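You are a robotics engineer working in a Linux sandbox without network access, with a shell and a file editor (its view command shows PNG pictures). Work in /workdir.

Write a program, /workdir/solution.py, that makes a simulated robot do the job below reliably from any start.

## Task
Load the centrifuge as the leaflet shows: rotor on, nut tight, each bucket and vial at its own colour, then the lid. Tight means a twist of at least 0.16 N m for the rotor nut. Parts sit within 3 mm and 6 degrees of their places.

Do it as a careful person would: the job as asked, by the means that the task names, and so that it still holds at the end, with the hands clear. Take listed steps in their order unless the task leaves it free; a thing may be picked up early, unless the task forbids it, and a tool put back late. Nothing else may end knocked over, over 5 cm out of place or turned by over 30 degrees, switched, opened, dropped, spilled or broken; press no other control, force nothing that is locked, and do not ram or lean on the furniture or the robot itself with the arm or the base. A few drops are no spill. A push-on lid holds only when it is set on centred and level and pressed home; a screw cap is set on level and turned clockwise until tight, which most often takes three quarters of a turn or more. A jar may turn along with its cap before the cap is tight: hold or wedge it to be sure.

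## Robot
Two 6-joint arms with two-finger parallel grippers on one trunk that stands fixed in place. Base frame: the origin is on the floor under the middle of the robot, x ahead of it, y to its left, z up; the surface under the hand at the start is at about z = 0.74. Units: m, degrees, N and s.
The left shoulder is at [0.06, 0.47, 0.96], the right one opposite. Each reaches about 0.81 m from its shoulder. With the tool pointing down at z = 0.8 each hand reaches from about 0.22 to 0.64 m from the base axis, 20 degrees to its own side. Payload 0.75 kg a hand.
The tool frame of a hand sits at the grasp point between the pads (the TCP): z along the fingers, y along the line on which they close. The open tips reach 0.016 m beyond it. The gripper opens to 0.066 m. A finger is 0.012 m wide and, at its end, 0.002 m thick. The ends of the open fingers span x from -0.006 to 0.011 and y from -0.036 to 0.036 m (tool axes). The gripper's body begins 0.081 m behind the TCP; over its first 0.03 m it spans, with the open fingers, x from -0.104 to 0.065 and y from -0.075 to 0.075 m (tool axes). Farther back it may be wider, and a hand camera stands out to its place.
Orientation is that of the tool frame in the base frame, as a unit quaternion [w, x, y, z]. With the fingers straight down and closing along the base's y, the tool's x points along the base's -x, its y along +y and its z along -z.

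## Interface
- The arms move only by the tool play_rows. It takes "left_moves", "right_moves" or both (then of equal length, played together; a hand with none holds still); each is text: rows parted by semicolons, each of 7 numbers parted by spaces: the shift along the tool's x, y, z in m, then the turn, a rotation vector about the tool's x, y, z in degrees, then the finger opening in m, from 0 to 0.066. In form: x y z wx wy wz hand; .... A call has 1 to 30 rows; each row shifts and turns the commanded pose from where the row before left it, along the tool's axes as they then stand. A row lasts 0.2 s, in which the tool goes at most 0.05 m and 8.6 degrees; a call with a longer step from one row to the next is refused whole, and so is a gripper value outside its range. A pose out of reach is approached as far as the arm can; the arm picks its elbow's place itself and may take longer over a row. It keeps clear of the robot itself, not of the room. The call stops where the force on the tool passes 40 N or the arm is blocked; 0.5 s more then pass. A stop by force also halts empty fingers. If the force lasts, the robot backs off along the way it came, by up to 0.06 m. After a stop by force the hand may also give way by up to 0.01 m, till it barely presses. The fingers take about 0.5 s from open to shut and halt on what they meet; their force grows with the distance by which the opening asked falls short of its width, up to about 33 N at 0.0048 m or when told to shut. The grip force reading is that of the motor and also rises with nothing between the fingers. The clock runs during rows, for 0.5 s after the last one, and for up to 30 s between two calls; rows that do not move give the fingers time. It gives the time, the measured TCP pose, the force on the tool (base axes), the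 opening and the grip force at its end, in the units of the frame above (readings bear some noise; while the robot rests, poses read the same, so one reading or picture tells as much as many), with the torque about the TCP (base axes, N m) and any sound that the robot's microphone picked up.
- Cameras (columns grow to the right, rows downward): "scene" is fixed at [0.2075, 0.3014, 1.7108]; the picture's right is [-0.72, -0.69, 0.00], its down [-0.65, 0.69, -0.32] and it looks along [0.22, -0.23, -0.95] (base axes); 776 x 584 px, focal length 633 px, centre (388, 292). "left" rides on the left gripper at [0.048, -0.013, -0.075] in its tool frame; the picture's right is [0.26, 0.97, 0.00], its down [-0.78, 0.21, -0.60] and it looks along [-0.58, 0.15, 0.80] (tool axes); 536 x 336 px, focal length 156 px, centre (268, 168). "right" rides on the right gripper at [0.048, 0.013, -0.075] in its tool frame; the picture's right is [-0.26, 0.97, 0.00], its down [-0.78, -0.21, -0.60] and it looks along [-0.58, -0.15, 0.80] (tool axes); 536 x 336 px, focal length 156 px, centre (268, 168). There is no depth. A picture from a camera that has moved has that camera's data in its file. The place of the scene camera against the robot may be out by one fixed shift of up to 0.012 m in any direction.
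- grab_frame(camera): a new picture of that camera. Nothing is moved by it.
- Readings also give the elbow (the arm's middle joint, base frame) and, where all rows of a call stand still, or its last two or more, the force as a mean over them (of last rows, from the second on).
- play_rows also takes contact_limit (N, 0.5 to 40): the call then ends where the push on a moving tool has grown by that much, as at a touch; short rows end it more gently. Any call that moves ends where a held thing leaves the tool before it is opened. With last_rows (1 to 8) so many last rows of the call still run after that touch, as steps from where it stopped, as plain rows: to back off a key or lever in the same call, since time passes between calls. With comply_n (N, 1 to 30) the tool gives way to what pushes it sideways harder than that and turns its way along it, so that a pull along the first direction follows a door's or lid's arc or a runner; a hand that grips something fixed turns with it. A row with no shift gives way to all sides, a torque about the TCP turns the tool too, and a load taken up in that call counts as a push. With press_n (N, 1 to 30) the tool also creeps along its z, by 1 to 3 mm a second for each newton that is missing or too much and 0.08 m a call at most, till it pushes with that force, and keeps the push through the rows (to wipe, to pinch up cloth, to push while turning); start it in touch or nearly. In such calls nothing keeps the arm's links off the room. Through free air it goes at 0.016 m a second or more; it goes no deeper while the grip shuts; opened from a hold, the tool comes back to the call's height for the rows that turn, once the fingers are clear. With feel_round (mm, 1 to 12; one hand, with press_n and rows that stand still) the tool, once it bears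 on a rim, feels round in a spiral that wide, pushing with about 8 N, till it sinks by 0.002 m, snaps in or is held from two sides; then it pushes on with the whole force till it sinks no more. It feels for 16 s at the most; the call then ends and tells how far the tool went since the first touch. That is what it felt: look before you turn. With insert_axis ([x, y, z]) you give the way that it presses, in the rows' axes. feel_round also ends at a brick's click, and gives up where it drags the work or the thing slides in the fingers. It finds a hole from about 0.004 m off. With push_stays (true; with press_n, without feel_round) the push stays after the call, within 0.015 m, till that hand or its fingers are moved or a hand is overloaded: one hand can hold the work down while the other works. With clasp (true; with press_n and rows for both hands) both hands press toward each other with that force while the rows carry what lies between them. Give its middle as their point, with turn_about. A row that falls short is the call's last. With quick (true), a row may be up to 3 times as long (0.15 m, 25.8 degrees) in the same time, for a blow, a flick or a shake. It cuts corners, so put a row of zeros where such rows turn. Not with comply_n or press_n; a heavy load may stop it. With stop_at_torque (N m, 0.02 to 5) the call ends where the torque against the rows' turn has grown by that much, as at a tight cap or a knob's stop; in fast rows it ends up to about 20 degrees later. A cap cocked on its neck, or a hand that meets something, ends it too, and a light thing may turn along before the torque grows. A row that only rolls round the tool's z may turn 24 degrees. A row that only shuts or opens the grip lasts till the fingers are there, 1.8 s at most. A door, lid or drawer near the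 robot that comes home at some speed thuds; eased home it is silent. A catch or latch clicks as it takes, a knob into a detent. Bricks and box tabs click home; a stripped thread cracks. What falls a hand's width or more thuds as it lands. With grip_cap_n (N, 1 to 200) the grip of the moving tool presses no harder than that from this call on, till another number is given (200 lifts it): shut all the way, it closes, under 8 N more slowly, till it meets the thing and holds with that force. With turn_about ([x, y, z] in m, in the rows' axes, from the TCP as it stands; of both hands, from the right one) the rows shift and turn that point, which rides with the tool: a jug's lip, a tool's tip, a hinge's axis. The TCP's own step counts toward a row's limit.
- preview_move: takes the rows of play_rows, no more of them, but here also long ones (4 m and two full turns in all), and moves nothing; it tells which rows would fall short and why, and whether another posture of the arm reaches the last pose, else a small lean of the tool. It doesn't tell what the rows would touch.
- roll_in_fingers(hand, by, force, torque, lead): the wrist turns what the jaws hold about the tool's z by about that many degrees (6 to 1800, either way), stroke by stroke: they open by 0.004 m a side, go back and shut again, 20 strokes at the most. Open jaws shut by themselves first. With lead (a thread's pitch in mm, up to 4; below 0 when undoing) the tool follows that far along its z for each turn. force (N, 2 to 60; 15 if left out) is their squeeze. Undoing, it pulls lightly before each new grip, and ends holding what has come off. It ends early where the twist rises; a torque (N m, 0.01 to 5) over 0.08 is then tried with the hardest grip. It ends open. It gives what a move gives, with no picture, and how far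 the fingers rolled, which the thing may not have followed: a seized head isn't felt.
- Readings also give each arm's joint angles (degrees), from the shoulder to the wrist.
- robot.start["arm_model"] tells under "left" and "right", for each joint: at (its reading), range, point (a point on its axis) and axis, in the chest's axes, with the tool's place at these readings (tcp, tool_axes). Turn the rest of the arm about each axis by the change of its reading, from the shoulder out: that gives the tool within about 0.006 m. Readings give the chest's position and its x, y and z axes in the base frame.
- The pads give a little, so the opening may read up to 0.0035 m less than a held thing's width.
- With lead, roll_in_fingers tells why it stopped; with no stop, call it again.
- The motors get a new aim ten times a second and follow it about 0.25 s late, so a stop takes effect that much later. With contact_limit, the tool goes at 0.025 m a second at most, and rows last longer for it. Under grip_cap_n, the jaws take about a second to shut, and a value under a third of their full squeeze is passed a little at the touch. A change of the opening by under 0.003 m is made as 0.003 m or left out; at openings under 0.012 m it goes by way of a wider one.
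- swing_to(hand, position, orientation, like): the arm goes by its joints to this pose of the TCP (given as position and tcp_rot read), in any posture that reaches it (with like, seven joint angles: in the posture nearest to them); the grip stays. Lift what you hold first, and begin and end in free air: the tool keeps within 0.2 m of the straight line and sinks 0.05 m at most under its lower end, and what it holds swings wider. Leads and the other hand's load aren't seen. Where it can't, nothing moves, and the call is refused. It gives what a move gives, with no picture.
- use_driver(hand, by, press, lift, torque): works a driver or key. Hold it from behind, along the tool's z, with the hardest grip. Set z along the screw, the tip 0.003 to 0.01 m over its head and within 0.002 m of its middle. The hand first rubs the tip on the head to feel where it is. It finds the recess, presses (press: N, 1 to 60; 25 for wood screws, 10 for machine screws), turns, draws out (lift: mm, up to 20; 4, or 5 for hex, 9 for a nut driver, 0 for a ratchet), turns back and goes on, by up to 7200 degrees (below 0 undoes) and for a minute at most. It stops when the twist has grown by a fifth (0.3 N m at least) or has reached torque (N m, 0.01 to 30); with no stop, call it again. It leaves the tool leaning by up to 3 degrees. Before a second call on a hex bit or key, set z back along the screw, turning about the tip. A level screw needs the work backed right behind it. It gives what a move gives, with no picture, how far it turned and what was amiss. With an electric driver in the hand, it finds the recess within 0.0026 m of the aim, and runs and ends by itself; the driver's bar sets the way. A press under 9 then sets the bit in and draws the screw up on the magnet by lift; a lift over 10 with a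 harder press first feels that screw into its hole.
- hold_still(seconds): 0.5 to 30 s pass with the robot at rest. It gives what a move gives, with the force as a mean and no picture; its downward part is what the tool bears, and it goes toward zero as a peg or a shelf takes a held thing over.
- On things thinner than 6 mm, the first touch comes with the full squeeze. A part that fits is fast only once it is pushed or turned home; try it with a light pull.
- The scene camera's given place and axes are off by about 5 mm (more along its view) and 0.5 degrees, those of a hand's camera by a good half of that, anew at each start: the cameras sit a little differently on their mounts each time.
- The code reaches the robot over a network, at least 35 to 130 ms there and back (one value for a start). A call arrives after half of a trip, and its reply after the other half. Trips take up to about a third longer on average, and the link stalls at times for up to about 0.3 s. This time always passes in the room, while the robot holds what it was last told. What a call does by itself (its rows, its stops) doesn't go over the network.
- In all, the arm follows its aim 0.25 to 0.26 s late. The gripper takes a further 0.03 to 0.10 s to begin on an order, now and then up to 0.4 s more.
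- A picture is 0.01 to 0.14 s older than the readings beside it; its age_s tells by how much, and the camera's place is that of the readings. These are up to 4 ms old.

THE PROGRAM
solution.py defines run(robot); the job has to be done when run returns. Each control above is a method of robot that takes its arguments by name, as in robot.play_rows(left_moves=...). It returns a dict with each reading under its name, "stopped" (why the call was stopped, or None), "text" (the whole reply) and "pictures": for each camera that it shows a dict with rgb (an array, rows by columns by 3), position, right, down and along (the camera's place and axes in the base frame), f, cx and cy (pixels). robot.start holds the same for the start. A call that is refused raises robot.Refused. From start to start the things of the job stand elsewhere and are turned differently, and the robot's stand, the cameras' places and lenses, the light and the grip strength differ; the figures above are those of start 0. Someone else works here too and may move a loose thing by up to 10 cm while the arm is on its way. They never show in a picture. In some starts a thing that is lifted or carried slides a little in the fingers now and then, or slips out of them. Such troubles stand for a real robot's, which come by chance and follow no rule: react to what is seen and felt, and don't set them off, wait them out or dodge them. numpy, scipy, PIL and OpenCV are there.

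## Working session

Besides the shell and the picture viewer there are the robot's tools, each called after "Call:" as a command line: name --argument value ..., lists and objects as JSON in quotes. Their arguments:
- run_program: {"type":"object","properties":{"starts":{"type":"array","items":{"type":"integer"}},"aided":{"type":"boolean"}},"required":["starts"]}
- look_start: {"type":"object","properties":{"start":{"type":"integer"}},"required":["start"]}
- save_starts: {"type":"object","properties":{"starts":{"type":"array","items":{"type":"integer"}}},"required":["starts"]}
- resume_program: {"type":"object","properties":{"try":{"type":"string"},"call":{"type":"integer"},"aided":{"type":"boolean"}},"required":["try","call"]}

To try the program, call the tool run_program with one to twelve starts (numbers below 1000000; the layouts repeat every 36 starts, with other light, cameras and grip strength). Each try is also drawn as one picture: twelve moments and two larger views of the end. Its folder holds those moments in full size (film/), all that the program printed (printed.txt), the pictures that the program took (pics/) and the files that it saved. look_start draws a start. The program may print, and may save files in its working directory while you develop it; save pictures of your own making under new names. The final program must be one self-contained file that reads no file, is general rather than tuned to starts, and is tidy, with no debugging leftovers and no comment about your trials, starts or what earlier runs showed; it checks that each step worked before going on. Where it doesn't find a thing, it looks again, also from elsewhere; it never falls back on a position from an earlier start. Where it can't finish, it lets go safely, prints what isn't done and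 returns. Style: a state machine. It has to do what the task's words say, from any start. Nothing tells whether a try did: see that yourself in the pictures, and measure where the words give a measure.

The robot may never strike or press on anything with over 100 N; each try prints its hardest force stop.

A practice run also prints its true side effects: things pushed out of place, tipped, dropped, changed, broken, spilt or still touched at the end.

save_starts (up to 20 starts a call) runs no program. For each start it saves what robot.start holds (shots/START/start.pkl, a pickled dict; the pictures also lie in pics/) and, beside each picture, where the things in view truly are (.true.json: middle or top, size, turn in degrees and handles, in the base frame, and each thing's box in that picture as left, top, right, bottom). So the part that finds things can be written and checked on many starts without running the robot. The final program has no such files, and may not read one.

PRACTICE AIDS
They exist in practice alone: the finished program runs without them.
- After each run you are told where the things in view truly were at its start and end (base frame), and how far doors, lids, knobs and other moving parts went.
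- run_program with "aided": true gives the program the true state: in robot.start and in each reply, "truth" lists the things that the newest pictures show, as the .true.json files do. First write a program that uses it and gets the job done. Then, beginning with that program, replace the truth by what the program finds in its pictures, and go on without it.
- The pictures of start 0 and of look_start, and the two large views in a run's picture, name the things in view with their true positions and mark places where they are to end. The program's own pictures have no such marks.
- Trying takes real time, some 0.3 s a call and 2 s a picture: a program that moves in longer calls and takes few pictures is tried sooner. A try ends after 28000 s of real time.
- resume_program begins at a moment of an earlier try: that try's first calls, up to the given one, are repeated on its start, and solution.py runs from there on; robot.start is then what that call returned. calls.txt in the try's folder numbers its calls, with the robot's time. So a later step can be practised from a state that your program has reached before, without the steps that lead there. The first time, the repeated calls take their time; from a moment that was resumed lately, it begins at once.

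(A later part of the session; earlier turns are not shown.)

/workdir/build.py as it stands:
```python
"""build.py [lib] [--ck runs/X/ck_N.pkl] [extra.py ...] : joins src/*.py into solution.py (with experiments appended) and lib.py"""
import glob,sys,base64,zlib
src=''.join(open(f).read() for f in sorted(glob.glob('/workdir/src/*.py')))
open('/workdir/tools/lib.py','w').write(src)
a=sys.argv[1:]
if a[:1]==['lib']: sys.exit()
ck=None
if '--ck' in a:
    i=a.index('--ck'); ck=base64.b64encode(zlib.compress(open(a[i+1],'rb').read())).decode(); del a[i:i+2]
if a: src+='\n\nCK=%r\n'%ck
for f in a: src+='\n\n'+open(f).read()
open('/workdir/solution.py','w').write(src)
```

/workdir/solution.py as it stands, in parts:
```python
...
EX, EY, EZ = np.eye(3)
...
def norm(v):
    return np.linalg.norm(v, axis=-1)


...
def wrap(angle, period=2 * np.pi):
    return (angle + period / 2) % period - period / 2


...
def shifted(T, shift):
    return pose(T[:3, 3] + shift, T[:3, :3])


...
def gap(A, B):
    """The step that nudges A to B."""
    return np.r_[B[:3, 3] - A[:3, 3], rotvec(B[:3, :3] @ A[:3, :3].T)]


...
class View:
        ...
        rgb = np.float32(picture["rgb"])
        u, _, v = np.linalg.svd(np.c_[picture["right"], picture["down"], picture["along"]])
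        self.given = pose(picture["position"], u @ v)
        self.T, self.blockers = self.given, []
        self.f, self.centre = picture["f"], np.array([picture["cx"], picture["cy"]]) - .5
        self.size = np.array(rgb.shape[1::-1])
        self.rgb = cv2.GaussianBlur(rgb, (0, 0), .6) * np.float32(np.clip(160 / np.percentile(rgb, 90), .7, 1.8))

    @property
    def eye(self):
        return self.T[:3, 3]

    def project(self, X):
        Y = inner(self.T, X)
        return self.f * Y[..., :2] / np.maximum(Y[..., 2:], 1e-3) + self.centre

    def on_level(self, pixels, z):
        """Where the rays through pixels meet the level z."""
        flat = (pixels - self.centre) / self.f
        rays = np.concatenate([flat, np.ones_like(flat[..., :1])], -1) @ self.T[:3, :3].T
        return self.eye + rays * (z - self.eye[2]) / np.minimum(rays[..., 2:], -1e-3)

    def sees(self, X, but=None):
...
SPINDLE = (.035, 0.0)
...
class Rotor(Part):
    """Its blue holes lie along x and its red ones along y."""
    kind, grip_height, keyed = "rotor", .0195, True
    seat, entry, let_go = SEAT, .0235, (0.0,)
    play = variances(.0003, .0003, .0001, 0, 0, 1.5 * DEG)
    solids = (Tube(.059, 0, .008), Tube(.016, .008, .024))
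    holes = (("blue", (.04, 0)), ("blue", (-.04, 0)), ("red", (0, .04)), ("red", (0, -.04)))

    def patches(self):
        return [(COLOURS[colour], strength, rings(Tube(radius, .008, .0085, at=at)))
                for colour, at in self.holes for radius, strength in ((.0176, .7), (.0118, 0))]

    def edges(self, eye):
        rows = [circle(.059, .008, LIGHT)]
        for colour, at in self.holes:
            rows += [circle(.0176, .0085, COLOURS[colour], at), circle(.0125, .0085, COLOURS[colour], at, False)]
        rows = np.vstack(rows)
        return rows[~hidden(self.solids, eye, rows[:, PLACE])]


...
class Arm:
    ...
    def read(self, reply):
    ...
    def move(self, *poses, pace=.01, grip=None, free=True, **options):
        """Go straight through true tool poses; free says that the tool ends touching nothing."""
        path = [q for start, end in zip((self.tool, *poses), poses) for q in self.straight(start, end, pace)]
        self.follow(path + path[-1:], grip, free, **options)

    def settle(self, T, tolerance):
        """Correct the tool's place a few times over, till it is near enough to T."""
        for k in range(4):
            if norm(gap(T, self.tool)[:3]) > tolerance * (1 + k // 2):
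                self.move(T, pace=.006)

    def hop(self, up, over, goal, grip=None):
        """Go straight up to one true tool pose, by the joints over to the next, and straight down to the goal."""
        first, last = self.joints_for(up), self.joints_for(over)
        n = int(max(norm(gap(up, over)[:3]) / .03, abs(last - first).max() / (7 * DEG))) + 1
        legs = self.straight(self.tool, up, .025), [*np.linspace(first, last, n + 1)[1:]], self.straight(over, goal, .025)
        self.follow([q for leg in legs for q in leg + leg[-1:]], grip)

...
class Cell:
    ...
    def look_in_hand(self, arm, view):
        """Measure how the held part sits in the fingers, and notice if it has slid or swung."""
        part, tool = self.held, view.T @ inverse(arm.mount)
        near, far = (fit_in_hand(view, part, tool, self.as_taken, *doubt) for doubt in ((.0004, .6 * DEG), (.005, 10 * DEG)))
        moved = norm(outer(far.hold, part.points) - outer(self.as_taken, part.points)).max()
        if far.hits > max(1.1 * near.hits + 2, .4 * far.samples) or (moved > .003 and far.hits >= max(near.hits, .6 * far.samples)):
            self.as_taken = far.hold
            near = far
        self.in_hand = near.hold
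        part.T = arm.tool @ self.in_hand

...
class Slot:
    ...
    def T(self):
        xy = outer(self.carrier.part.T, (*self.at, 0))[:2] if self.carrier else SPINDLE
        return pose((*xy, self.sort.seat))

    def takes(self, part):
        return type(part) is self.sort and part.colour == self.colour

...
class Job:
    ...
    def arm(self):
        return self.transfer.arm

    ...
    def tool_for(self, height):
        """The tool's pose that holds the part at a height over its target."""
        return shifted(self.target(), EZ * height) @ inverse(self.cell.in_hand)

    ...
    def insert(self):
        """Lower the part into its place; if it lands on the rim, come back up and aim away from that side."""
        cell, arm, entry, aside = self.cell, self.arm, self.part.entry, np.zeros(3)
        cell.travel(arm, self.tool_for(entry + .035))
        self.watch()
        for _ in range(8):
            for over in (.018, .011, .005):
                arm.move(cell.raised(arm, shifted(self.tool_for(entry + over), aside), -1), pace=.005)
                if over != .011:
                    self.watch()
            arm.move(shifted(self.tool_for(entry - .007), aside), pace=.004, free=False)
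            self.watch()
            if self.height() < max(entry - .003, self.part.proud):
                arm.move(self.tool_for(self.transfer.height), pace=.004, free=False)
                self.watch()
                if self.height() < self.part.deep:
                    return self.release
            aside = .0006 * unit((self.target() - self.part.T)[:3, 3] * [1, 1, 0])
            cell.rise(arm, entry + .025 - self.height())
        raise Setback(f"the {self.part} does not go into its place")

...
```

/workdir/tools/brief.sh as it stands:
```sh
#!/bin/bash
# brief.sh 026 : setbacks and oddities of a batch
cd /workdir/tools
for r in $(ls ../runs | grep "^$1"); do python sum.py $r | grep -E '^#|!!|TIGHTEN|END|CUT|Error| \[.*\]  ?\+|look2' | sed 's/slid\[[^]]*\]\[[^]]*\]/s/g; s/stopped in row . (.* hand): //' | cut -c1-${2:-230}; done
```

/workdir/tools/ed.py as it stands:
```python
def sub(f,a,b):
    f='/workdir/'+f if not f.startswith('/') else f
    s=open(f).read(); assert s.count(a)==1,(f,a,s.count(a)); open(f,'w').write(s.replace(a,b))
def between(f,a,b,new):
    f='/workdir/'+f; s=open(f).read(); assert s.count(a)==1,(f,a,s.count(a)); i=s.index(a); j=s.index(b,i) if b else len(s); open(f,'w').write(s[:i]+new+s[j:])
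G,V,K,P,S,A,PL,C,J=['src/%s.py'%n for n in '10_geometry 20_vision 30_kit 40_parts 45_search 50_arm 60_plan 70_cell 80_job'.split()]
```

```bash
cd /workdir/tools && cat > e1.py <<'EOF'
from ed import *
sub(J,'''    def takes(self, part):
        return type''','''    @property
    def drift(self):
        """How far the place has moved with the rotor, which has some play on its key."""
        return np.r_[wrap(self.T[:2, 3] - SPINDLE, Rotor.pitch), 0]

    def takes(self, part):
        return type''')
sub(J,'''                arm.move(self.tool_for(self.transfer.height), pace=.004, free=False)
''','''                arm.move(shifted(self.tool_for(self.transfer.height), -self.slot.drift), pace=.004, free=False)
''')
sub(P,'''    holes = (("blue", (.04, 0)), ("blue", (-.04, 0)), ("red", (0, .04)), ("red", (0, -.04)))
''','''    pitch = .04
    holes = (("blue", (pitch, 0)), ("blue", (-pitch, 0)), ("red", (0, pitch)), ("red", (0, -pitch)))
''')
between(A,'    def settle(self','    def hop(','''    def settle(self, T, tolerance):
        """Correct the tool's place a few times over, sideways before downward, till it is near enough to T."""
        for k in range(4):
            off = gap(T, self.tool)[:3]
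            if off[2] > .006 and norm(off[:2]) > .002:
                self.move(shifted(T, EZ * off[2]), pace=.006)
            if norm(off) > tolerance * (1 + k // 2):
                self.move(T, pace=.006)

''')
sub(C,'''        if far.hits > max(1.1 * near.hits + 2, .4 * far.samples) or (moved > .003 and far.hits >= max(near.hits, .6 * far.samples)):
''','''        clearly_better = far.hits > max(1.1 * near.hits + 2, .4 * far.samples)
        if clearly_better or (moved > .003 and far.hits > max(near.hits, .6 * far.samples)):
''')
EOF
python e1.py && cd .. && python build.py exp/harness.py && python -c "import ast;ast.parse(open('solution.py').read())" && python -c "
for l in [13,14,15,16,17,18,20,21,22,23,24,25]: print(648+l,end=',')"
```

```text
661,662,663,664,665,666,668,669,670,671,672,673,
```

Call:
run_program --starts '[661,662,663,664,665,666,668,669,670,671,672,673]'

```text
start 661: the program ran to its end; ended at 1203 s after 629 calls; force stops 0; side effects: none; picture: runs/033_start661/film.png
truly, at the start (base frame, m): white centrifuge middle [0.483, 0.058, 0.814], turned -92.0 degrees; rotor middle [0.571, -0.161, 0.762], turned -37.0 degrees; red bucket middle [0.452, -0.096, 0.773], turned 120.0 degrees; red vial middle [0.348, 0.166, 0.78], turned -154.0 degrees; red bucket middle [0.322, -0.233, 0.773], turned -74.0 degrees; red vial middle [0.292, 0.225, 0.77], turned -126.0 degrees; blue bucket middle [0.421, -0.164, 0.773], turned 88.0 degrees; blue vial middle [0.328, 0.285, 0.78], turned -112.0 degrees; blue bucket middle [0.266, -0.131, 0.753], turned 104.0 degrees; blue vial middle [0.406, 0.261, 0.78], turned 88.0 degrees; centrifuge lid middle [0.56, 0.284, 0.778], turned -79.0 degrees; rotor nut middle [0.423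, 0.347, 0.758], turned 144.0 degrees; green kit board middle [0.46, 0.059, 0.758], turned -92.0 degrees; sample label middle [0.536, -0.335, 0.815], turned -90.0 degrees; label feeder middle [0.571, -0.335, 0.777], turned -90.0 degrees; green lead middle [0.589, 0.445, 0.743]
truly, at the end (base frame, m): white centrifuge middle [0.483, 0.058, 0.814], turned -92.0 degrees; rotor middle [0.495, 0.058, 0.854], turned 88.0 degrees; red bucket middle [0.494, 0.017, 0.839], turned 141.0 degrees; red vial middle [0.493, 0.018, 0.85], turned -175.0 degrees; red bucket middle [0.497, 0.099, 0.839], turned -57.0 degrees; red vial middle [0.497, 0.099, 0.85], turned -136.0 degrees; blue bucket middle [0.536, 0.056, 0.839], turned 123.0 degrees; blue vial middle [0.456, 0.059, 0.85], turned -121.0 degrees; blue bucket middle [0.455, 0.06, 0.839], turned 146.0 degrees; blue vial middle [0.536, 0.056, 0.85], turned 59.0 degrees; centrifuge lid middle [0.496, 0.058, 0.883], turned -99.0 degrees; rotor nut middle [0.495, 0.058, 0.874], turned 114.0 degrees; brown mailer left front ear middle [0.318, -0.505, 0.741], turned to -0.0 degrees (shut 90.0, open 0.0); brown mailer left wall top middle [0.415, -0.465, 0.741], turned to 0.0 degrees (shut 90.0, open 0.0); brown mailer left inner wall middle [0.415, -0.431, 0.741], turned to 0.0 degrees (shut 90.0, open 0.0); brown mailer left outer wall middle [0.415, -0.5, 0.741], turned to 0.0 degrees (shut 90.0, open 0.0)
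truly, parts that move: brown mailer left front ear turns from 90 (shut) to 0 (open) degrees: -0 at the start, -0 to -0 on the way, -0 at the end; brown mailer left wall top turns from 90 (shut) to 0 (open) degrees: 0 at the start, 0 to 0 on the way, 0 at the end; brown mailer left inner wall turns from 90 (shut) to 0 (open) degrees: 0 at the start, 0 to 0 on the way, 0 at the end; brown mailer left outer wall turns from 90 (shut) to 0 (open) degrees: 0 at the start, 0 to 0 on the way, 0 at the end

start 662: the program ran to its end; ended at 693 s after 421 calls; force stops 0; side effects: none; picture: runs/033_start662/film.png
truly, at the start (base frame, m): white centrifuge middle [0.468, 0.05, 0.814], turned -90.0 degrees; rotor middle [0.554, -0.154, 0.762], turned -42.0 degrees; red bucket middle [0.415, -0.11, 0.773], turned 90.0 degrees; red vial middle [0.402, 0.176, 0.78], turned 11.0 degrees; red bucket middle [0.315, -0.19, 0.773], turned -153.0 degrees; red vial middle [0.309, 0.214, 0.78], turned 105.0 degrees; blue bucket middle [0.411, -0.247, 0.773], turned -44.0 degrees; blue vial middle [0.333, 0.25, 0.78], turned 90.0 degrees; blue bucket middle [0.293, -0.096, 0.773], turned 153.0 degrees; blue vial middle [0.383, 0.25, 0.78], turned 90.0 degrees; centrifuge lid middle [0.607, 0.283, 0.776], turned -65.0 degrees; rotor nut middle [0.355, 0.344, 0.758], turned 149.0 degrees; green kit board middle [0.445, 0.05, 0.758], turned -90.0 degrees; sample label middle [0.536, -0.335, 0.815], turned -90.0 degrees; label feeder middle [0.571, -0.335, 0.777], turned -90.0 degrees; brown mailer left inner wall middle [0.415, -0.431, 0.741], turned to 0.0 degrees (shut 90.0, open 0.0)
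truly, at the end (base frame, m): white centrifuge middle [0.467, 0.05, 0.814], turned -90.0 degrees; rotor middle [0.48, 0.05, 0.854], turned -91.0 degrees; red bucket middle [0.479, 0.011, 0.839], turned 88.0 degrees; red vial middle [0.48, 0.011, 0.85], turned 1.0 degrees; red bucket middle [0.481, 0.091, 0.839], turned -134.0 degrees; red vial middle [0.482, 0.09, 0.85], turned 115.0 degrees; blue bucket middle [0.441, 0.052, 0.839], turned -8.0 degrees; blue vial middle [0.441, 0.052, 0.85], turned 75.0 degrees; blue bucket middle [0.521, 0.05, 0.839], turned -169.0 degrees; blue vial middle [0.521, 0.05, 0.85], turned 107.0 degrees; centrifuge lid middle [0.481, 0.049, 0.883], turned -115.0 degrees; rotor nut middle [0.48, 0.05, 0.874], turned 168.0 degrees; brown mailer left front ear middle [0.318, -0.505, 0.741], turned to -0.0 degrees (shut 90.0, open 0.0); brown mailer left wall top middle [0.415, -0.465, 0.741], turned to 0.0 degrees (shut 90.0, open 0.0); brown mailer left inner wall middle [0.415, -0.431, 0.741], turned to 0.0 degrees (shut 90.0, open 0.0); brown mailer left outer wall middle [0.415, -0.5, 0.741], turned to 0.0 degrees (shut 90.0, open 0.0)
truly, parts that move: brown mailer left inner wall turns from 90 (shut) to 0 (open) degrees: 0 at the start, 0 to 0 on the way, 0 at the end; brown mailer left front ear turns from 90 (shut) to 0 (open) degrees: -0 at the start, -0 to -0 on the way, -0 at the end; brown mailer left wall top turns from 90 (shut) to 0 (open) degrees: 0 at the start, 0 to 0 on the way, 0 at the end; brown mailer left outer wall turns from 90 (shut) to 0 (open) degrees: 0 at the start, 0 to 0 on the way, 0 at the end; brown mailer front wall turns from 90 (shut) to 0 (open) degrees: 0 at the start, 0 to 0 on the way, 0 at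 the end

start 663: the program ran to its end; ended at 784 s after 450 calls; force stops 0; side effects: none; picture: runs/033_start663/film.png
truly, at the start (base frame, m): white centrifuge middle [0.458, 0.051, 0.814], turned -86.0 degrees; rotor middle [0.551, -0.163, 0.762], turned -4.0 degrees; red bucket middle [0.415, -0.112, 0.773], turned 94.0 degrees; red vial middle [0.384, 0.174, 0.78], turned 50.0 degrees; red bucket middle [0.368, -0.227, 0.773], turned -90.0 degrees; red vial middle [0.286, 0.222, 0.78], turned -156.0 degrees; blue bucket middle [0.42, -0.177, 0.773], turned 94.0 degrees; blue vial middle [0.263, 0.307, 0.78], turned -136.0 degrees; blue bucket middle [0.322, -0.134, 0.773], turned -3.0 degrees; blue vial middle [0.358, 0.276, 0.78], turned -121.0 degrees; centrifuge lid middle [0.49, 0.265, 0.778], turned 94.0 degrees; rotor nut middle [0.328, 0.352, 0.752], turned -132.0 degrees; green kit board middle [0.435, 0.05, 0.758], turned -86.0 degrees; green lead middle [0.539, 0.445, 0.743]; sample label middle [0.486, -0.335, 0.815], turned -90.0 degrees; green plug middle [0.655, 0.419, 0.747], turned -90.0 degrees
truly, at the end (base frame, m): white centrifuge middle [0.458, 0.051, 0.814], turned -86.0 degrees; rotor middle [0.471, 0.052, 0.854], turned 93.0 degrees; red bucket middle [0.472, 0.013, 0.839], turned 104.0 degrees; red vial middle [0.471, 0.013, 0.85], turned 53.0 degrees; red bucket middle [0.468, 0.091, 0.839], turned -78.0 degrees; red vial middle [0.468, 0.091, 0.85], turned -157.0 degrees; blue bucket middle [0.431, 0.049, 0.839], turned 104.0 degrees; blue vial middle [0.43, 0.05, 0.85], turned -46.0 degrees; blue bucket middle [0.511, 0.054, 0.839], turned 57.0 degrees; blue vial middle [0.511, 0.054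, 0.85], turned -131.0 degrees; centrifuge lid middle [0.471, 0.052, 0.883], turned 76.0 degrees; rotor nut middle [0.47, 0.052, 0.874], turned -156.0 degrees; brown mailer left front ear middle [0.268, -0.505, 0.741], turned to -0.0 degrees (shut 90.0, open 0.0); brown mailer left wall top middle [0.365, -0.465, 0.741], turned to 0.0 degrees (shut 90.0, open 0.0); brown mailer left outer wall middle [0.365, -0.5, 0.741], turned to 0.0 degrees (shut 90.0, open 0.0); brown mailer left inner wall middle [0.365, -0.431, 0.741], turned to 0.0 degrees (shut 90.0, open 0.0)
truly, parts that move: brown mailer left front ear turns from 90 (shut) to 0 (open) degrees: -0 at the start, -0 to -0 on the way, -0 at the end; brown mailer left wall top turns from 90 (shut) to 0 (open) degrees: 0 at the start, 0 to 0 on the way, 0 at the end; brown mailer left inner wall turns from 90 (shut) to 0 (open) degrees: 0 at the start, 0 to 0 on the way, 0 at the end; brown mailer left outer wall turns from 90 (shut) to 0 (open) degrees: 0 at the start, 0 to 0 on the way, 0 at the end; brown mailer left back ear turns from 90 (shut) to 0 (open) degrees: 0 at the start, 0 to 0 on the way, 0 at the end

start 664: the program ran to its end; ended at 846 s after 528 calls; force stops 0; side effects: none; picture: runs/033_start664/film.png
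truly, at the start (base frame, m): white centrifuge middle [0.523, 0.109, 0.814], turned -85.0 degrees; rotor middle [0.629, -0.109, 0.762], turned 120.0 degrees; red bucket middle [0.485, -0.055, 0.773], turned 95.0 degrees; red vial middle [0.426, 0.249, 0.78], turned 95.0 degrees; red bucket middle [0.41, -0.196, 0.773], turned 154.0 degrees; red vial middle [0.349, 0.227, 0.78], turned 53.0 degrees; blue bucket middle [0.491, -0.15, 0.773], turned 70.0 degrees; blue vial middle [0.339, 0.284, 0.78], turned 1.0 degrees; blue bucket middle [0.361, -0.053, 0.773], turned 47.0 degrees; blue vial middle [0.422, 0.301, 0.78], turned 95.0 degrees; centrifuge lid middle [0.585, 0.344, 0.778], turned -164.0 degrees; rotor nut middle [0.367, 0.394, 0.758], turned 149.0 degrees; green kit board middle [0.501, 0.107, 0.758], turned -85.0 degrees
truly, at the end (base frame, m): white centrifuge middle [0.523, 0.109, 0.814], turned -85.0 degrees; rotor middle [0.536, 0.11, 0.854], turned 93.0 degrees; red bucket middle [0.538, 0.071, 0.839], turned 21.0 degrees; red vial middle [0.538, 0.071, 0.85], turned 76.0 degrees; red bucket middle [0.534, 0.151, 0.839], turned 174.0 degrees; red vial middle [0.534, 0.15, 0.85], turned 53.0 degrees; blue bucket middle [0.496, 0.108, 0.839], turned 110.0 degrees; blue vial middle [0.496, 0.107, 0.85], turned 1.0 degrees; blue bucket middle [0.576, 0.112, 0.839], turned 81.0 degrees; blue vial middle [0.577, 0.112, 0.85], turned 66.0 degrees; centrifuge lid middle [0.537, 0.11, 0.883], turned 177.0 degrees; rotor nut middle [0.535, 0.11, 0.874], turned 168.0 degrees; brown mailer left front ear middle [0.368, -0.455, 0.741], turned to -0.0 degrees (shut 90.0, open 0.0); brown mailer front wall middle [0.367, -0.59, 0.741], turned to 0.0 degrees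 (shut 90.0, open 0.0); brown mailer left outer wall middle [0.465, -0.45, 0.741], turned to 0.0 degrees (shut 90.0, open 0.0); brown mailer left wall top middle [0.465, -0.415, 0.741], turned to 0.0 degrees (shut 90.0, open 0.0)
truly, parts that move: brown mailer left front ear turns from 90 (shut) to 0 (open) degrees: -0 at the start, -0 to -0 on the way, -0 at the end; brown mailer front wall turns from 90 (shut) to 0 (open) degrees: 0 at the start, 0 to 0 on the way, 0 at the end; brown mailer left outer wall turns from 90 (shut) to 0 (open) degrees: 0 at the start, 0 to 0 on the way, 0 at the end; brown mailer left wall top turns from 90 (shut) to 0 (open) degrees: 0 at the start, 0 to 0 on the way, 0 at the end; brown mailer left inner wall turns from 90 (shut) to 0 (open) degrees: 0 at the start, 0 to 0 on the way, 0 at the end; brown mailer left back ear turns from 90 (shut) to 0 (open) degrees: 0 at the start, 0 to 0 on the way, 0 at the end; brown mailer right front ear turns from 90 (shut) to 0 (open) degrees: -0 at the start, -0 to -0 on the way, -0 at the end

start 665: the program ran to its end; ended at 658 s after 401 calls; force stops 0; side effects: none; picture: runs/033_start665/film.png
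truly, at the start (base frame, m): white centrifuge middle [0.496, 0.194, 0.814], turned -90.0 degrees; rotor middle [0.563, -0.005, 0.762], turned -55.0 degrees; red bucket middle [0.445, 0.034, 0.773], turned 90.0 degrees; red vial middle [0.411, 0.342, 0.78], turned 90.0 degrees; red bucket middle [0.327, -0.09, 0.773], turned -39.0 degrees; red vial middle [0.361, 0.341, 0.78], turned 90.0 degrees; blue bucket middle [0.409, -0.061, 0.773], turned -143.0 degrees; blue vial middle [0.299, 0.363, 0.77], turned 136.0 degrees; blue bucket middle [0.334, 0.051, 0.773], turned -57.0 degrees; blue vial middle [0.41, 0.394, 0.78], turned 90.0 degrees; centrifuge lid middle [0.54, 0.406, 0.778], turned 90.0 degrees; rotor nut middle [0.333, 0.458, 0.758], turned -105.0 degrees; green kit board middle [0.474, 0.194, 0.758], turned -90.0 degrees; sample label middle [0.536, -0.235, 0.815], turned -90.0 degrees; label feeder middle [0.571, -0.235, 0.777], turned -90.0 degrees; brown mailer left inner wall middle [0.415, -0.331, 0.741], turned to 0.0 degrees (shut 90.0, open 0.0)
truly, at the end (base frame, m): white centrifuge middle [0.496, 0.195, 0.814], turned -89.0 degrees; rotor middle [0.509, 0.195, 0.854], turned -91.0 degrees; red bucket middle [0.508, 0.156, 0.839], turned 87.0 degrees; red vial middle [0.509, 0.156, 0.85], turned 70.0 degrees; red bucket middle [0.509, 0.235, 0.839], turned -21.0 degrees; red vial middle [0.51, 0.235, 0.85], turned 81.0 degrees; blue bucket middle [0.469, 0.195, 0.839], turned -113.0 degrees; blue vial middle [0.469, 0.195, 0.85], turned 126.0 degrees; blue bucket middle [0.549, 0.195, 0.839], turned -29.0 degrees; blue vial middle [0.549, 0.195, 0.85], turned 71.0 degrees; centrifuge lid middle [0.509, 0.195, 0.883], turned 70.0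 degrees; rotor nut middle [0.509, 0.195, 0.874], turned -153.0 degrees; brown mailer right front ear middle [0.318, -0.675, 0.741], turned to -0.0 degrees (shut 90.0, open 0.0); brown mailer front wall middle [0.317, -0.54, 0.741], turned to 0.0 degrees (shut 90.0, open 0.0); brown mailer right outer wall middle [0.415, -0.68, 0.741], turned to 0.0 degrees (shut 90.0, open 0.0); brown mailer right wall top middle [0.415, -0.715, 0.741], turned to 0.0 degrees (shut 90.0, open 0.0)
truly, parts that move: brown mailer left inner wall turns from 90 (shut) to 0 (open) degrees: 0 at the start, 0 to 0 on the way, 0 at the end; brown mailer left front ear turns from 90 (shut) to 0 (open) degrees: -0 at the start, -0 to -0 on the way, -0 at the end; brown mailer front wall turns from 90 (shut) to 0 (open) degrees: 0 at the start, 0 to 0 on the way, 0 at the end; brown mailer left outer wall turns from 90 (shut) to 0 (open) degrees: 0 at the start, 0 to 0 on the way, 0 at the end; brown mailer left wall top turns from 90 (shut) to 0 (open) degrees: 0 at the start, 0 to 0 on the way, 0 at the end; brown mailer back wall turns from 90 (shut) to 0 (open) degrees: -0 at the start, -0 to -0 on the way, -0 at the end; brown mailer right front ear turns from 90 (shut) to 0 (open) degrees: -0 at the start, -0 to -0 on the way, -0 at the end; brown mailer right outer wall turns from 90 (shut) to 0 (open) degrees: 0 at the start, 0 to 0 on the way, 0 at the end

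start 666: the program ran to its end; ended at 917 s after 521 calls; force stops 0; side effects: none; picture: runs/033_start666/film.png
truly, at the start (base frame, m): white centrifuge middle [0.455, 0.156, 0.814], turned -85.0 degrees; rotor middle [0.537, -0.038, 0.762], turned -50.0 degrees; red bucket middle [0.416, -0.008, 0.773], turned 95.0 degrees; red vial middle [0.359, 0.297, 0.78], turned 95.0 degrees; red bucket middle [0.36, -0.078, 0.773], turned 95.0 degrees; red vial middle [0.29, 0.266, 0.78], turned 151.0 degrees; blue bucket middle [0.421, -0.073, 0.773], turned 95.0 degrees; blue vial middle [0.285, 0.364, 0.78], turned 175.0 degrees; blue bucket middle [0.354, -0.013, 0.773], turned 95.0 degrees; blue vial middle [0.314, 0.441, 0.78], turned -144.0 degrees; centrifuge lid middle [0.484, 0.37, 0.778], turned 95.0 degrees; rotor nut middle [0.265, 0.454, 0.748], turned 90.0 degrees; green kit board middle [0.433, 0.154, 0.758], turned -85.0 degrees; sample label middle [0.486, -0.235, 0.815], turned -90.0 degrees; label feeder middle [0.521, -0.235, 0.777], turned -90.0 degrees; brown mailer left inner wall middle [0.365, -0.331, 0.741], turned to 0.0 degrees (shut 90.0, open 0.0)
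truly, at the end (base frame, m): white centrifuge middle [0.456, 0.156, 0.814], turned -85.0 degrees; rotor middle [0.468, 0.157, 0.854], turned -86.0 degrees; red bucket middle [0.471, 0.118, 0.839], turned 93.0 degrees; red vial middle [0.471, 0.118, 0.85], turned 75.0 degrees; red bucket middle [0.466, 0.197, 0.839], turned 126.0 degrees; red vial middle [0.465, 0.197, 0.85], turned 160.0 degrees; blue bucket middle [0.429, 0.155, 0.839], turned 105.0 degrees; blue vial middle [0.508, 0.16, 0.85], turned 75.0 degrees; blue bucket middle [0.508, 0.16, 0.839], turned 113.0 degrees; blue vial middle [0.429, 0.156, 0.85], turned -174.0 degrees; centrifuge lid middle [0.47, 0.156, 0.883], turned 70.0 degrees; rotor nut middle [0.468, 0.157, 0.874], turned 2.0 degrees; brown mailer left front ear middle [0.268, -0.405, 0.741], turned to -0.0 degrees (shut 90.0, open 0.0); brown mailer front wall middle [0.267, -0.54, 0.741], turned to 0.0 degrees (shut 90.0, open 0.0); brown mailer left outer wall middle [0.365, -0.4, 0.741], turned to 0.0 degrees (shut 90.0, open 0.0); brown mailer middle [0.365, -0.54, 0.741], turned -90.0 degrees
truly, parts that move: brown mailer left inner wall turns from 90 (shut) to 0 (open) degrees: 0 at the start, 0 to 0 on the way, 0 at the end; brown mailer left front ear turns from 90 (shut) to 0 (open) degrees: -0 at the start, -0 to -0 on the way, -0 at the end; brown mailer front wall turns from 90 (shut) to 0 (open) degrees: 0 at the start, 0 to 0 on the way, 0 at the end; brown mailer left outer wall turns from 90 (shut) to 0 (open) degrees: 0 at the start, 0 to 0 on the way, 0 at the end; brown mailer left wall top turns from 90 (shut) to 0 (open) degrees: 0 at the start, 0 to 0 on the way, 0 at the end; brown mailer right front ear turns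 from 90 (shut) to 0 (open) degrees: -0 at the start, -0 to -0 on the way, -0 at the end; brown mailer right outer wall turns from 90 (shut) to 0 (open) degrees: 0 at the start, 0 to 0 on the way, 0 at the end; brown mailer right wall top turns from 90 (shut) to 0 (open) degrees: 0 at the start, 0 to 0 on the way, 0 at the end

start 668: the program ran to its end; ended at 747 s after 451 calls; force stops 0; side effects: none; picture: runs/033_start668/film.png
truly, at the start (base frame, m): white centrifuge middle [0.489, 0.065, 0.814], turned -94.0 degrees; rotor middle [0.597, -0.161, 0.762], turned 142.0 degrees; red bucket middle [0.458, -0.118, 0.773], turned 83.0 degrees; red vial middle [0.415, 0.219, 0.78], turned 86.0 degrees; red bucket middle [0.36, -0.151, 0.773], turned 86.0 degrees; red vial middle [0.328, 0.209, 0.78], turned 98.0 degrees; blue bucket middle [0.423, -0.225, 0.773], turned 10.0 degrees; blue vial middle [0.348, 0.322, 0.78], turned 113.0 degrees; blue bucket middle [0.306, -0.084, 0.773], turned 132.0 degrees; blue vial middle [0.419, 0.271, 0.78], turned 86.0 degrees; centrifuge lid middle [0.549, 0.273, 0.778], turned 86.0 degrees; rotor nut middle [0.431, 0.348, 0.758], turned 85.0 degrees; green kit board middle [0.467, 0.067, 0.758], turned -94.0 degrees; sample label middle [0.536, -0.335, 0.815], turned -90.0 degrees
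truly, at the end (base frame, m): white centrifuge middle [0.489, 0.065, 0.814], turned -94.0 degrees; rotor middle [0.501, 0.065, 0.854], turned -94.0 degrees; red bucket middle [0.499, 0.025, 0.839], turned 75.0 degrees; red vial middle [0.5, 0.025, 0.85], turned 75.0 degrees; red bucket middle [0.504, 0.105, 0.839], turned 106.0 degrees; red vial middle [0.505, 0.105, 0.85], turned 97.0 degrees; blue bucket middle [0.462, 0.067, 0.839], turned 112.0 degrees; blue vial middle [0.462, 0.068, 0.85], turned 92.0 degrees; blue bucket middle [0.541, 0.063, 0.839], turned 167.0 degrees; blue vial middle [0.54, 0.063, 0.85], turned 86.0 degrees; centrifuge lid middle [0.503, 0.063, 0.883], turned 66.0 degrees; rotor nut middle [0.502, 0.065, 0.874], turned 75.0 degrees; brown mailer left front ear middle [0.318, -0.505, 0.741], turned to -0.0 degrees (shut 90.0, open 0.0); brown mailer left wall top middle [0.415, -0.465, 0.741], turned to 0.0 degrees (shut 90.0, open 0.0); brown mailer left outer wall middle [0.415, -0.5, 0.741], turned to 0.0 degrees (shut 90.0, open 0.0); brown mailer left inner wall middle [0.415, -0.431, 0.741], turned to 0.0 degrees (shut 90.0, open 0.0)
truly, parts that move: brown mailer left front ear turns from 90 (shut) to 0 (open) degrees: -0 at the start, -0 to -0 on the way, -0 at the end; brown mailer left wall top turns from 90 (shut) to 0 (open) degrees: 0 at the start, 0 to 0 on the way, 0 at the end; brown mailer left inner wall turns from 90 (shut) to 0 (open) degrees: 0 at the start, 0 to 0 on the way, 0 at the end; brown mailer left outer wall turns from 90 (shut) to 0 (open) degrees: 0 at the start, 0 to 0 on the way, 0 at the end; brown mailer front wall turns from 90 (shut) to 0 (open) degrees: 0 at the start, 0 to 0 on the way, 0 at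 the end

start 669: the program ran to its end; ended at 792 s after 474 calls; force stops 0; side effects: none; picture: runs/033_start669/film.png
truly, at the start (base frame, m): white centrifuge middle [0.493, 0.067, 0.814], turned -94.0 degrees; rotor middle [0.544, -0.137, 0.762], turned -59.0 degrees; red bucket middle [0.43, -0.089, 0.773], turned 86.0 degrees; red vial middle [0.474, 0.218, 0.78], turned 35.0 degrees; red bucket middle [0.296, -0.18, 0.773], turned 157.0 degrees; red vial middle [0.357, 0.188, 0.78], turned 73.0 degrees; blue bucket middle [0.391, -0.216, 0.773], turned 57.0 degrees; blue vial middle [0.366, 0.313, 0.78], turned 137.0 degrees; blue bucket middle [0.37, -0.055, 0.773], turned -70.0 degrees; blue vial middle [0.475, 0.316, 0.78], turned 73.0 degrees; centrifuge lid middle [0.615, 0.293, 0.777], turned -2.0 degrees; rotor nut middle [0.365, 0.363, 0.758], turned -88.0 degrees; green kit board middle [0.471, 0.069, 0.758], turned -94.0 degrees; sample label middle [0.536, -0.335, 0.815], turned -90.0 degrees; label feeder middle [0.571, -0.335, 0.777], turned -90.0 degrees; brown mailer left inner wall middle [0.415, -0.431, 0.741], turned to 0.0 degrees (shut 90.0, open 0.0)
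truly, at the end (base frame, m): white centrifuge middle [0.493, 0.067, 0.814], turned -94.0 degrees; rotor middle [0.506, 0.067, 0.854], turned -93.0 degrees; red bucket middle [0.503, 0.027, 0.839], turned 66.0 degrees; red vial middle [0.504, 0.027, 0.85], turned 14.0 degrees; red bucket middle [0.509, 0.106, 0.839], turned -174.0 degrees; red vial middle [0.509, 0.106, 0.85], turned 83.0 degrees; blue bucket middle [0.466, 0.069, 0.839], turned -5.0 degrees; blue vial middle [0.466, 0.07, 0.85], turned 118.0 degrees; blue bucket middle [0.546, 0.064, 0.839], turned -60.0 degrees; blue vial middle [0.546, 0.064, 0.85], turned 55.0 degrees; centrifuge lid middle [0.507, 0.066, 0.883], turned -61.0 degrees; rotor nut middle [0.506, 0.066, 0.874], turned -68.0 degrees; brown mailer left front ear middle [0.318, -0.505, 0.741], turned to -0.0 degrees (shut 90.0, open 0.0); brown mailer left wall top middle [0.415, -0.465, 0.741], turned to 0.0 degrees (shut 90.0, open 0.0); brown mailer left inner wall middle [0.415, -0.431, 0.741], turned to 0.0 degrees (shut 90.0, open 0.0); brown mailer left outer wall middle [0.415, -0.5, 0.741], turned to 0.0 degrees (shut 90.0, open 0.0)
truly, parts that move: brown mailer left inner wall turns from 90 (shut) to 0 (open) degrees: 0 at the start, 0 to 0 on the way, 0 at the end; brown mailer left front ear turns from 90 (shut) to 0 (open) degrees: -0 at the start, -0 to -0 on the way, -0 at the end; brown mailer left wall top turns from 90 (shut) to 0 (open) degrees: 0 at the start, 0 to 0 on the way, 0 at the end; brown mailer left outer wall turns from 90 (shut) to 0 (open) degrees: 0 at the start, 0 to 0 on the way, 0 at the end; brown mailer left back ear turns from 90 (shut) to 0 (open) degrees: 0 at the start, 0 to 0 on the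 way, 0 at the end

start 670: the program ran to its end; ended at 719 s after 423 calls; force stops 0; side effects: none; picture: runs/033_start670/film.png
truly, at the start (base frame, m): white centrifuge middle [0.457, 0.154, 0.814], turned -91.0 degrees; rotor middle [0.572, -0.038, 0.762], turned 9.0 degrees; red bucket middle [0.401, -0.004, 0.773], turned 89.0 degrees; red vial middle [0.376, 0.304, 0.78], turned 89.0 degrees; red bucket middle [0.286, -0.09, 0.773], turned 138.0 degrees; red vial middle [0.309, 0.262, 0.78], turned -97.0 degrees; blue bucket middle [0.394, -0.13, 0.773], turned -176.0 degrees; blue vial middle [0.268, 0.333, 0.77], turned -176.0 degrees; blue bucket middle [0.304, 0.059, 0.773], turned -17.0 degrees; blue vial middle [0.377, 0.356, 0.78], turned 89.0 degrees; centrifuge lid middle [0.507, 0.364, 0.778], turned 89.0 degrees; rotor nut middle [0.301, 0.414, 0.758], turned -25.0 degrees; green kit board middle [0.435, 0.155, 0.758], turned -91.0 degrees; sample label middle [0.536, -0.235, 0.815], turned -90.0 degrees; label feeder middle [0.571, -0.235, 0.777], turned -90.0 degrees
truly, at the end (base frame, m): white centrifuge middle [0.457, 0.154, 0.814], turned -91.0 degrees; rotor middle [0.47, 0.154, 0.854], turned 88.0 degrees; red bucket middle [0.468, 0.115, 0.839], turned 77.0 degrees; red vial middle [0.471, 0.196, 0.85], turned 91.0 degrees; red bucket middle [0.471, 0.195, 0.839], turned 167.0 degrees; red vial middle [0.467, 0.116, 0.85], turned -97.0 degrees; blue bucket middle [0.431, 0.156, 0.839], turned -134.0 degrees; blue vial middle [0.431, 0.155, 0.85], turned 173.0 degrees; blue bucket middle [0.511, 0.153, 0.839], turned 9.0 degrees; blue vial middle [0.511, 0.153, 0.85], turned 78.0 degrees; centrifuge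 lid middle [0.471, 0.154, 0.883], turned 59.0 degrees; rotor nut middle [0.47, 0.154, 0.874], turned -108.0 degrees; brown mailer right front ear middle [0.318, -0.675, 0.741], turned to -0.0 degrees (shut 90.0, open 0.0); brown mailer front wall middle [0.317, -0.54, 0.741], turned to 0.0 degrees (shut 90.0, open 0.0); brown mailer right outer wall middle [0.415, -0.68, 0.741], turned to 0.0 degrees (shut 90.0, open 0.0); brown mailer right wall top middle [0.415, -0.715, 0.741], turned to 0.0 degrees (shut 90.0, open 0.0)
truly, parts that move: brown mailer left front ear turns from 90 (shut) to 0 (open) degrees: -0 at the start, -0 to -0 on the way, -0 at the end; brown mailer front wall turns from 90 (shut) to 0 (open) degrees: 0 at the start, 0 to 0 on the way, 0 at the end; brown mailer left outer wall turns from 90 (shut) to 0 (open) degrees: 0 at the start, 0 to 0 on the way, 0 at the end; brown mailer left inner wall turns from 90 (shut) to 0 (open) degrees: 0 at the start, 0 to 0 on the way, 0 at the end; brown mailer left wall top turns from 90 (shut) to 0 (open) degrees: 0 at the start, 0 to 0 on the way, 0 at the end; brown mailer right front ear turns from 90 (shut) to 0 (open) degrees: -0 at the start, -0 to -0 on the way, -0 at the end; brown mailer right outer wall turns from 90 (shut) to 0 (open) degrees: 0 at the start, 0 to 0 on the way, 0 at the end; brown mailer right inner wall turns from 90 (shut) to 0 (open) degrees: 0 at the start, 0 to 0 on the way, 0 at the end

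start 671: the program ran to its end; ended at 1204 s after 782 calls; force stops 0; side effects: none; picture: runs/033_start671/film.png
truly, at the start (base frame, m): white centrifuge middle [0.61, -0.042, 0.814], turned -89.0 degrees; rotor middle [0.679, -0.241, 0.762], turned -54.0 degrees; red bucket middle [0.56, -0.203, 0.773], turned 91.0 degrees; red vial middle [0.516, 0.081, 0.78], turned -173.0 degrees; red bucket middle [0.456, -0.321, 0.773], turned -125.0 degrees; red vial middle [0.41, 0.116, 0.77], turned 103.0 degrees; blue bucket middle [0.562, -0.268, 0.773], turned 91.0 degrees; blue vial middle [0.393, 0.188, 0.748], turned 86.0 degrees; blue bucket middle [0.468, -0.171, 0.773], turned 86.0 degrees; blue vial middle [0.522, 0.156, 0.78], turned 91.0 degrees; centrifuge lid middle [0.649, 0.19, 0.778], turned 175.0 degrees; rotor nut middle [0.43, 0.237, 0.758], turned -18.0 degrees; green kit board middle [0.587, -0.043, 0.758], turned -89.0 degrees
truly, at the end (base frame, m): white centrifuge middle [0.61, -0.042, 0.814], turned -89.0 degrees; rotor middle [0.623, -0.043, 0.854], turned -89.0 degrees; red bucket middle [0.623, -0.083, 0.839], turned 81.0 degrees; red vial middle [0.623, -0.084, 0.85], turned 178.0 degrees; red bucket middle [0.622, -0.003, 0.839], turned -116.0 degrees; red vial middle [0.621, -0.003, 0.85], turned 75.0 degrees; blue bucket middle [0.584, -0.043, 0.839], turned 121.0 degrees; blue vial middle [0.584, -0.043, 0.85], turned 164.0 degrees; blue bucket middle [0.663, -0.042, 0.839], turned 154.0 degrees; blue vial middle [0.663, -0.042, 0.85], turned 93.0 degrees; centrifuge lid middle [0.623, -0.042, 0.883], turned -165.0 degrees; rotor nut middle [0.622, -0.042, 0.874], turned -48.0 degrees; brown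 mailer left front ear middle [0.418, -0.605, 0.741], turned to -0.0 degrees (shut 90.0, open 0.0); brown mailer left inner wall middle [0.515, -0.531, 0.741], turned to 0.0 degrees (shut 90.0, open 0.0); brown mailer left wall top middle [0.515, -0.565, 0.741], turned to 0.0 degrees (shut 90.0, open 0.0); brown mailer left outer wall middle [0.515, -0.6, 0.741], turned to 0.0 degrees (shut 90.0, open 0.0)
truly, parts that move: brown mailer left front ear turns from 90 (shut) to 0 (open) degrees: -0 at the start, -0 to -0 on the way, -0 at the end; brown mailer left inner wall turns from 90 (shut) to 0 (open) degrees: 0 at the start, 0 to 0 on the way, 0 at the end; brown mailer left wall top turns from 90 (shut) to 0 (open) degrees: 0 at the start, 0 to 0 on the way, 0 at the end; brown mailer left outer wall turns from 90 (shut) to 0 (open) degrees: 0 at the start, 0 to 0 on the way, 0 at the end; brown mailer front wall turns from 90 (shut) to 0 (open) degrees: 0 at the start, 0 to 0 on the way, 0 at the end

start 672: the program ran to its end; ended at 779 s after 487 calls; force stops 0; side effects: none; picture: runs/033_start672/film.png
truly, at the start (base frame, m): white centrifuge middle [0.498, 0.055, 0.814], turned -92.0 degrees; rotor middle [0.606, -0.151, 0.762], turned 29.0 degrees; red bucket middle [0.441, -0.103, 0.773], turned 88.0 degrees; red vial middle [0.418, 0.206, 0.78], turned 88.0 degrees; red bucket middle [0.32, -0.131, 0.773], turned 132.0 degrees; red vial middle [0.346, 0.237, 0.78], turned -155.0 degrees; blue bucket middle [0.406, -0.28, 0.753], turned 8.0 degrees; blue vial middle [0.341, 0.301, 0.78], turned -49.0 degrees; blue bucket middle [0.379, -0.101, 0.773], turned 88.0 degrees; blue vial middle [0.42, 0.258, 0.78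], turned 88.0 degrees; centrifuge lid middle [0.55, 0.265, 0.778], turned 88.0 degrees; rotor nut middle [0.359, 0.344, 0.758], turned -32.0 degrees; green kit board middle [0.476, 0.056, 0.758], turned -92.0 degrees; sample label middle [0.536, -0.335, 0.815], turned -90.0 degrees; label feeder middle [0.571, -0.335, 0.777], turned -90.0 degrees; brown mailer left inner wall middle [0.415, -0.431, 0.741], turned to 0.0 degrees (shut 90.0, open 0.0)
truly, at the end (base frame, m): white centrifuge middle [0.498, 0.055, 0.814], turned -92.0 degrees; rotor middle [0.511, 0.055, 0.854], turned 89.0 degrees; red bucket middle [0.511, 0.095, 0.839], turned 103.0 degrees; red vial middle [0.511, 0.016, 0.85], turned 81.0 degrees; red bucket middle [0.51, 0.016, 0.839], turned 116.0 degrees; red vial middle [0.511, 0.096, 0.85], turned -153.0 degrees; blue bucket middle [0.471, 0.055, 0.839], turned -147.0 degrees; blue vial middle [0.471, 0.055, 0.85], turned -79.0 degrees; blue bucket middle [0.55, 0.054, 0.839], turned 143.0 degrees; blue vial middle [0.55, 0.055, 0.85], turned 61.0 degrees; centrifuge lid middle [0.512, 0.054, 0.883], turned 68.0 degrees; rotor nut middle [0.511, 0.055, 0.874], turned -3.0 degrees; brown mailer left front ear middle [0.318, -0.505, 0.741], turned to -0.0 degrees (shut 90.0, open 0.0); brown mailer left wall top middle [0.415, -0.465, 0.741], turned to 0.0 degrees (shut 90.0, open 0.0); brown mailer left inner wall middle [0.415, -0.431, 0.741], turned to 0.0 degrees (shut 90.0, open 0.0); brown mailer left outer wall middle [0.415, -0.5, 0.741], turned to 0.0 degrees (shut 90.0, open 0.0)
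truly, parts that move: brown mailer left inner wall turns from 90 (shut) to 0 (open) degrees: 0 at the start, 0 to 0 on the way, 0 at the end; brown mailer left front ear turns from 90 (shut) to 0 (open) degrees: -0 at the start, -0 to -0 on the way, -0 at the end; brown mailer left wall top turns from 90 (shut) to 0 (open) degrees: 0 at the start, 0 to 0 on the way, 0 at the end; brown mailer left outer wall turns from 90 (shut) to 0 (open) degrees: 0 at the start, 0 to 0 on the way, 0 at the end; brown mailer left lid wing turns from 90 (shut) to 0 (open) degrees: 0 at the start, 0 to 0 on the way, 0 at the end; brown mailer back wall turns from 90 (shut) to 0 (open) degrees: -0 at the start, -0 to -0 on the way, -0 at the end; brown mailer left back ear turns from 90 (shut) to 0 (open) degrees: 0 at the start, 0 to 0 on the way, 0 at the end; brown mailer front wall turns from 90 (shut) to 0 (open) degrees: 0 at the start, 0 to 0 on the way, 0 at the end

start 673: the program ran to its end; ended at 746 s after 458 calls; force stops 0; side effects: none; picture: runs/033_start673/film.png
truly, at the start (base frame, m): white centrifuge middle [0.473, 0.062, 0.814], turned -91.0 degrees; rotor middle [0.592, -0.116, 0.762], turned -3.0 degrees; red bucket middle [0.418, -0.097, 0.773], turned 89.0 degrees; red vial middle [0.391, 0.212, 0.78], turned 89.0 degrees; red bucket middle [0.383, -0.223, 0.773], turned -80.0 degrees; red vial middle [0.28, 0.206, 0.77], turned 40.0 degrees; blue bucket middle [0.417, -0.162, 0.773], turned 89.0 degrees; blue vial middle [0.31, 0.31, 0.78], turned 170.0 degrees; blue bucket middle [0.356, -0.096, 0.773], turned 89.0 degrees; blue vial middle [0.392, 0.264, 0.78], turned 89.0 degrees; centrifuge lid middle [0.522,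 0.273, 0.778], turned 89.0 degrees; rotor nut middle [0.365, 0.327, 0.758], turned 120.0 degrees; green kit board middle [0.451, 0.063, 0.758], turned -91.0 degrees; sample label middle [0.536, -0.335, 0.815], turned -90.0 degrees; label feeder middle [0.571, -0.335, 0.777], turned -90.0 degrees
truly, at the end (base frame, m): white centrifuge middle [0.473, 0.062, 0.814], turned -91.0 degrees; rotor middle [0.486, 0.062, 0.854], turned 89.0 degrees; red bucket middle [0.486, 0.022, 0.839], turned 111.0 degrees; red vial middle [0.487, 0.022, 0.85], turned 90.0 degrees; red bucket middle [0.486, 0.103, 0.839], turned -69.0 degrees; red vial middle [0.486, 0.103, 0.85], turned 52.0 degrees; blue bucket middle [0.446, 0.062, 0.839], turned 69.0 degrees; blue vial middle [0.446, 0.062, 0.85], turned 149.0 degrees; blue bucket middle [0.525, 0.062, 0.839], turned 130.0 degrees; blue vial middle [0.526, 0.062, 0.85], turned 99.0 degrees; centrifuge lid middle [0.486, 0.061, 0.883], turned 68.0 degrees; rotor nut middle [0.486, 0.062, 0.874], turned 69.0 degrees; brown mailer left front ear middle [0.318, -0.505, 0.741], turned to -0.0 degrees (shut 90.0, open 0.0); brown mailer left wall top middle [0.415, -0.465, 0.741], turned to 0.0 degrees (shut 90.0, open 0.0); brown mailer left outer wall middle [0.415, -0.5, 0.741], turned to 0.0 degrees (shut 90.0, open 0.0); brown mailer left inner wall middle [0.415, -0.431, 0.741], turned to 0.0 degrees (shut 90.0, open 0.0)
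truly, parts that move: brown mailer left front ear turns from 90 (shut) to 0 (open) degrees: -0 at the start, -0 to -0 on the way, -0 at the end; brown mailer left wall top turns from 90 (shut) to 0 (open) degrees: 0 at the start, 0 to 0 on the way, 0 at the end; brown mailer left inner wall turns from 90 (shut) to 0 (open) degrees: 0 at the start, 0 to 0 on the way, 0 at the end; brown mailer left outer wall turns from 90 (shut) to 0 (open) degrees: 0 at the start, 0 to 0 on the way, 0 at the end; brown mailer front wall turns from 90 (shut) to 0 (open) degrees: 0 at the start, 0 to 0 on the way, 0 at the end; brown mailer left back ear turns from 90 (shut) to 0 (open) degrees: 0 at the start, 0 to 0 on the way, 0 at the end
```

```bash
cd /workdir && bash tools/brief.sh 033 260; cat runs/033_*/printed.txt | head
```

```text
# 033_start661
86 TIGHTEN stop@197 stop@204
335 blue bucket t84 R90/16.2 STAGE s !!359: the blue bucket did not stay where it was put
361 SURVEY  - [blue bucket[-67 -77 78] t0 d400] + []
436 SURVEY  - [] + [blue bucket[-74 -56 68] t83 d201]
454 blue bucket t83 R38/8.6 STAGE  - [blue bucket[-74 -56 68] t83 d0] + [blue bucket[-76 -60 68] t84 d832]
629 END real 1661 of 1976 ['the blue buc
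# 033_start662
64 TIGHTEN stop@166 stop@180
421 END real 1020 of 1154 []
# 033_start663
39 rotor nut t49 L-45/7.4 STAGE  - [rotor nut[-88 311 9] t52 d680] + [rotor nut[-88 309 1] t48 d726]
86 TIGHTEN stop@181 stop@188
450 END real 1130 of 1341 []
# 033_start664
113 TIGHTEN stop@226 stop@239
528 END real 1219 of 1401 []
# 033_start665
0 SURVEY look2
63 TIGHTEN stop@153 stop@159
401 END real 948 of 1088 []
# 033_start666
92 rotor nut L7/0.3 !!104: the left arm was the held thing left th
107 SURVEY  - [] + [rotor nut[-125 -20 12] t89 d368]
184 TIGHTEN stop@274 stop@281
521 END real 1238 of 1445 ['the left arm
# 033_start668
86 TIGHTEN stop@196 stop@208
451 END real 1082 of 1227 []
# 033_start669
87 TIGHTEN stop@222 stop@234
474 END real 1130 of 1282 []
# 033_start670
84 TIGHTEN stop@175 stop@182
423 END real 1068 of 1225 []
# 033_start671
87 TIGHTEN stop@452 stop@465
782 END real 1853 of 2058 []
# 033_start672
75 TIGHTEN stop@186 stop@198
487 END real 1126 of 1299 []
# 033_start673
83 TIGHTEN stop@193 stop@199
233 red bucket R30/2.5  - [] + [red vial[ -50 -332 -2] t89 d530] s (0.4 0.8 29) (0.3 0.2 3)
260 red bucket R0/5.2 STAGE  - [red vial[ -50 -332 -2] t89 d530] + [] s
458 END real 1053 of 1240 []
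```

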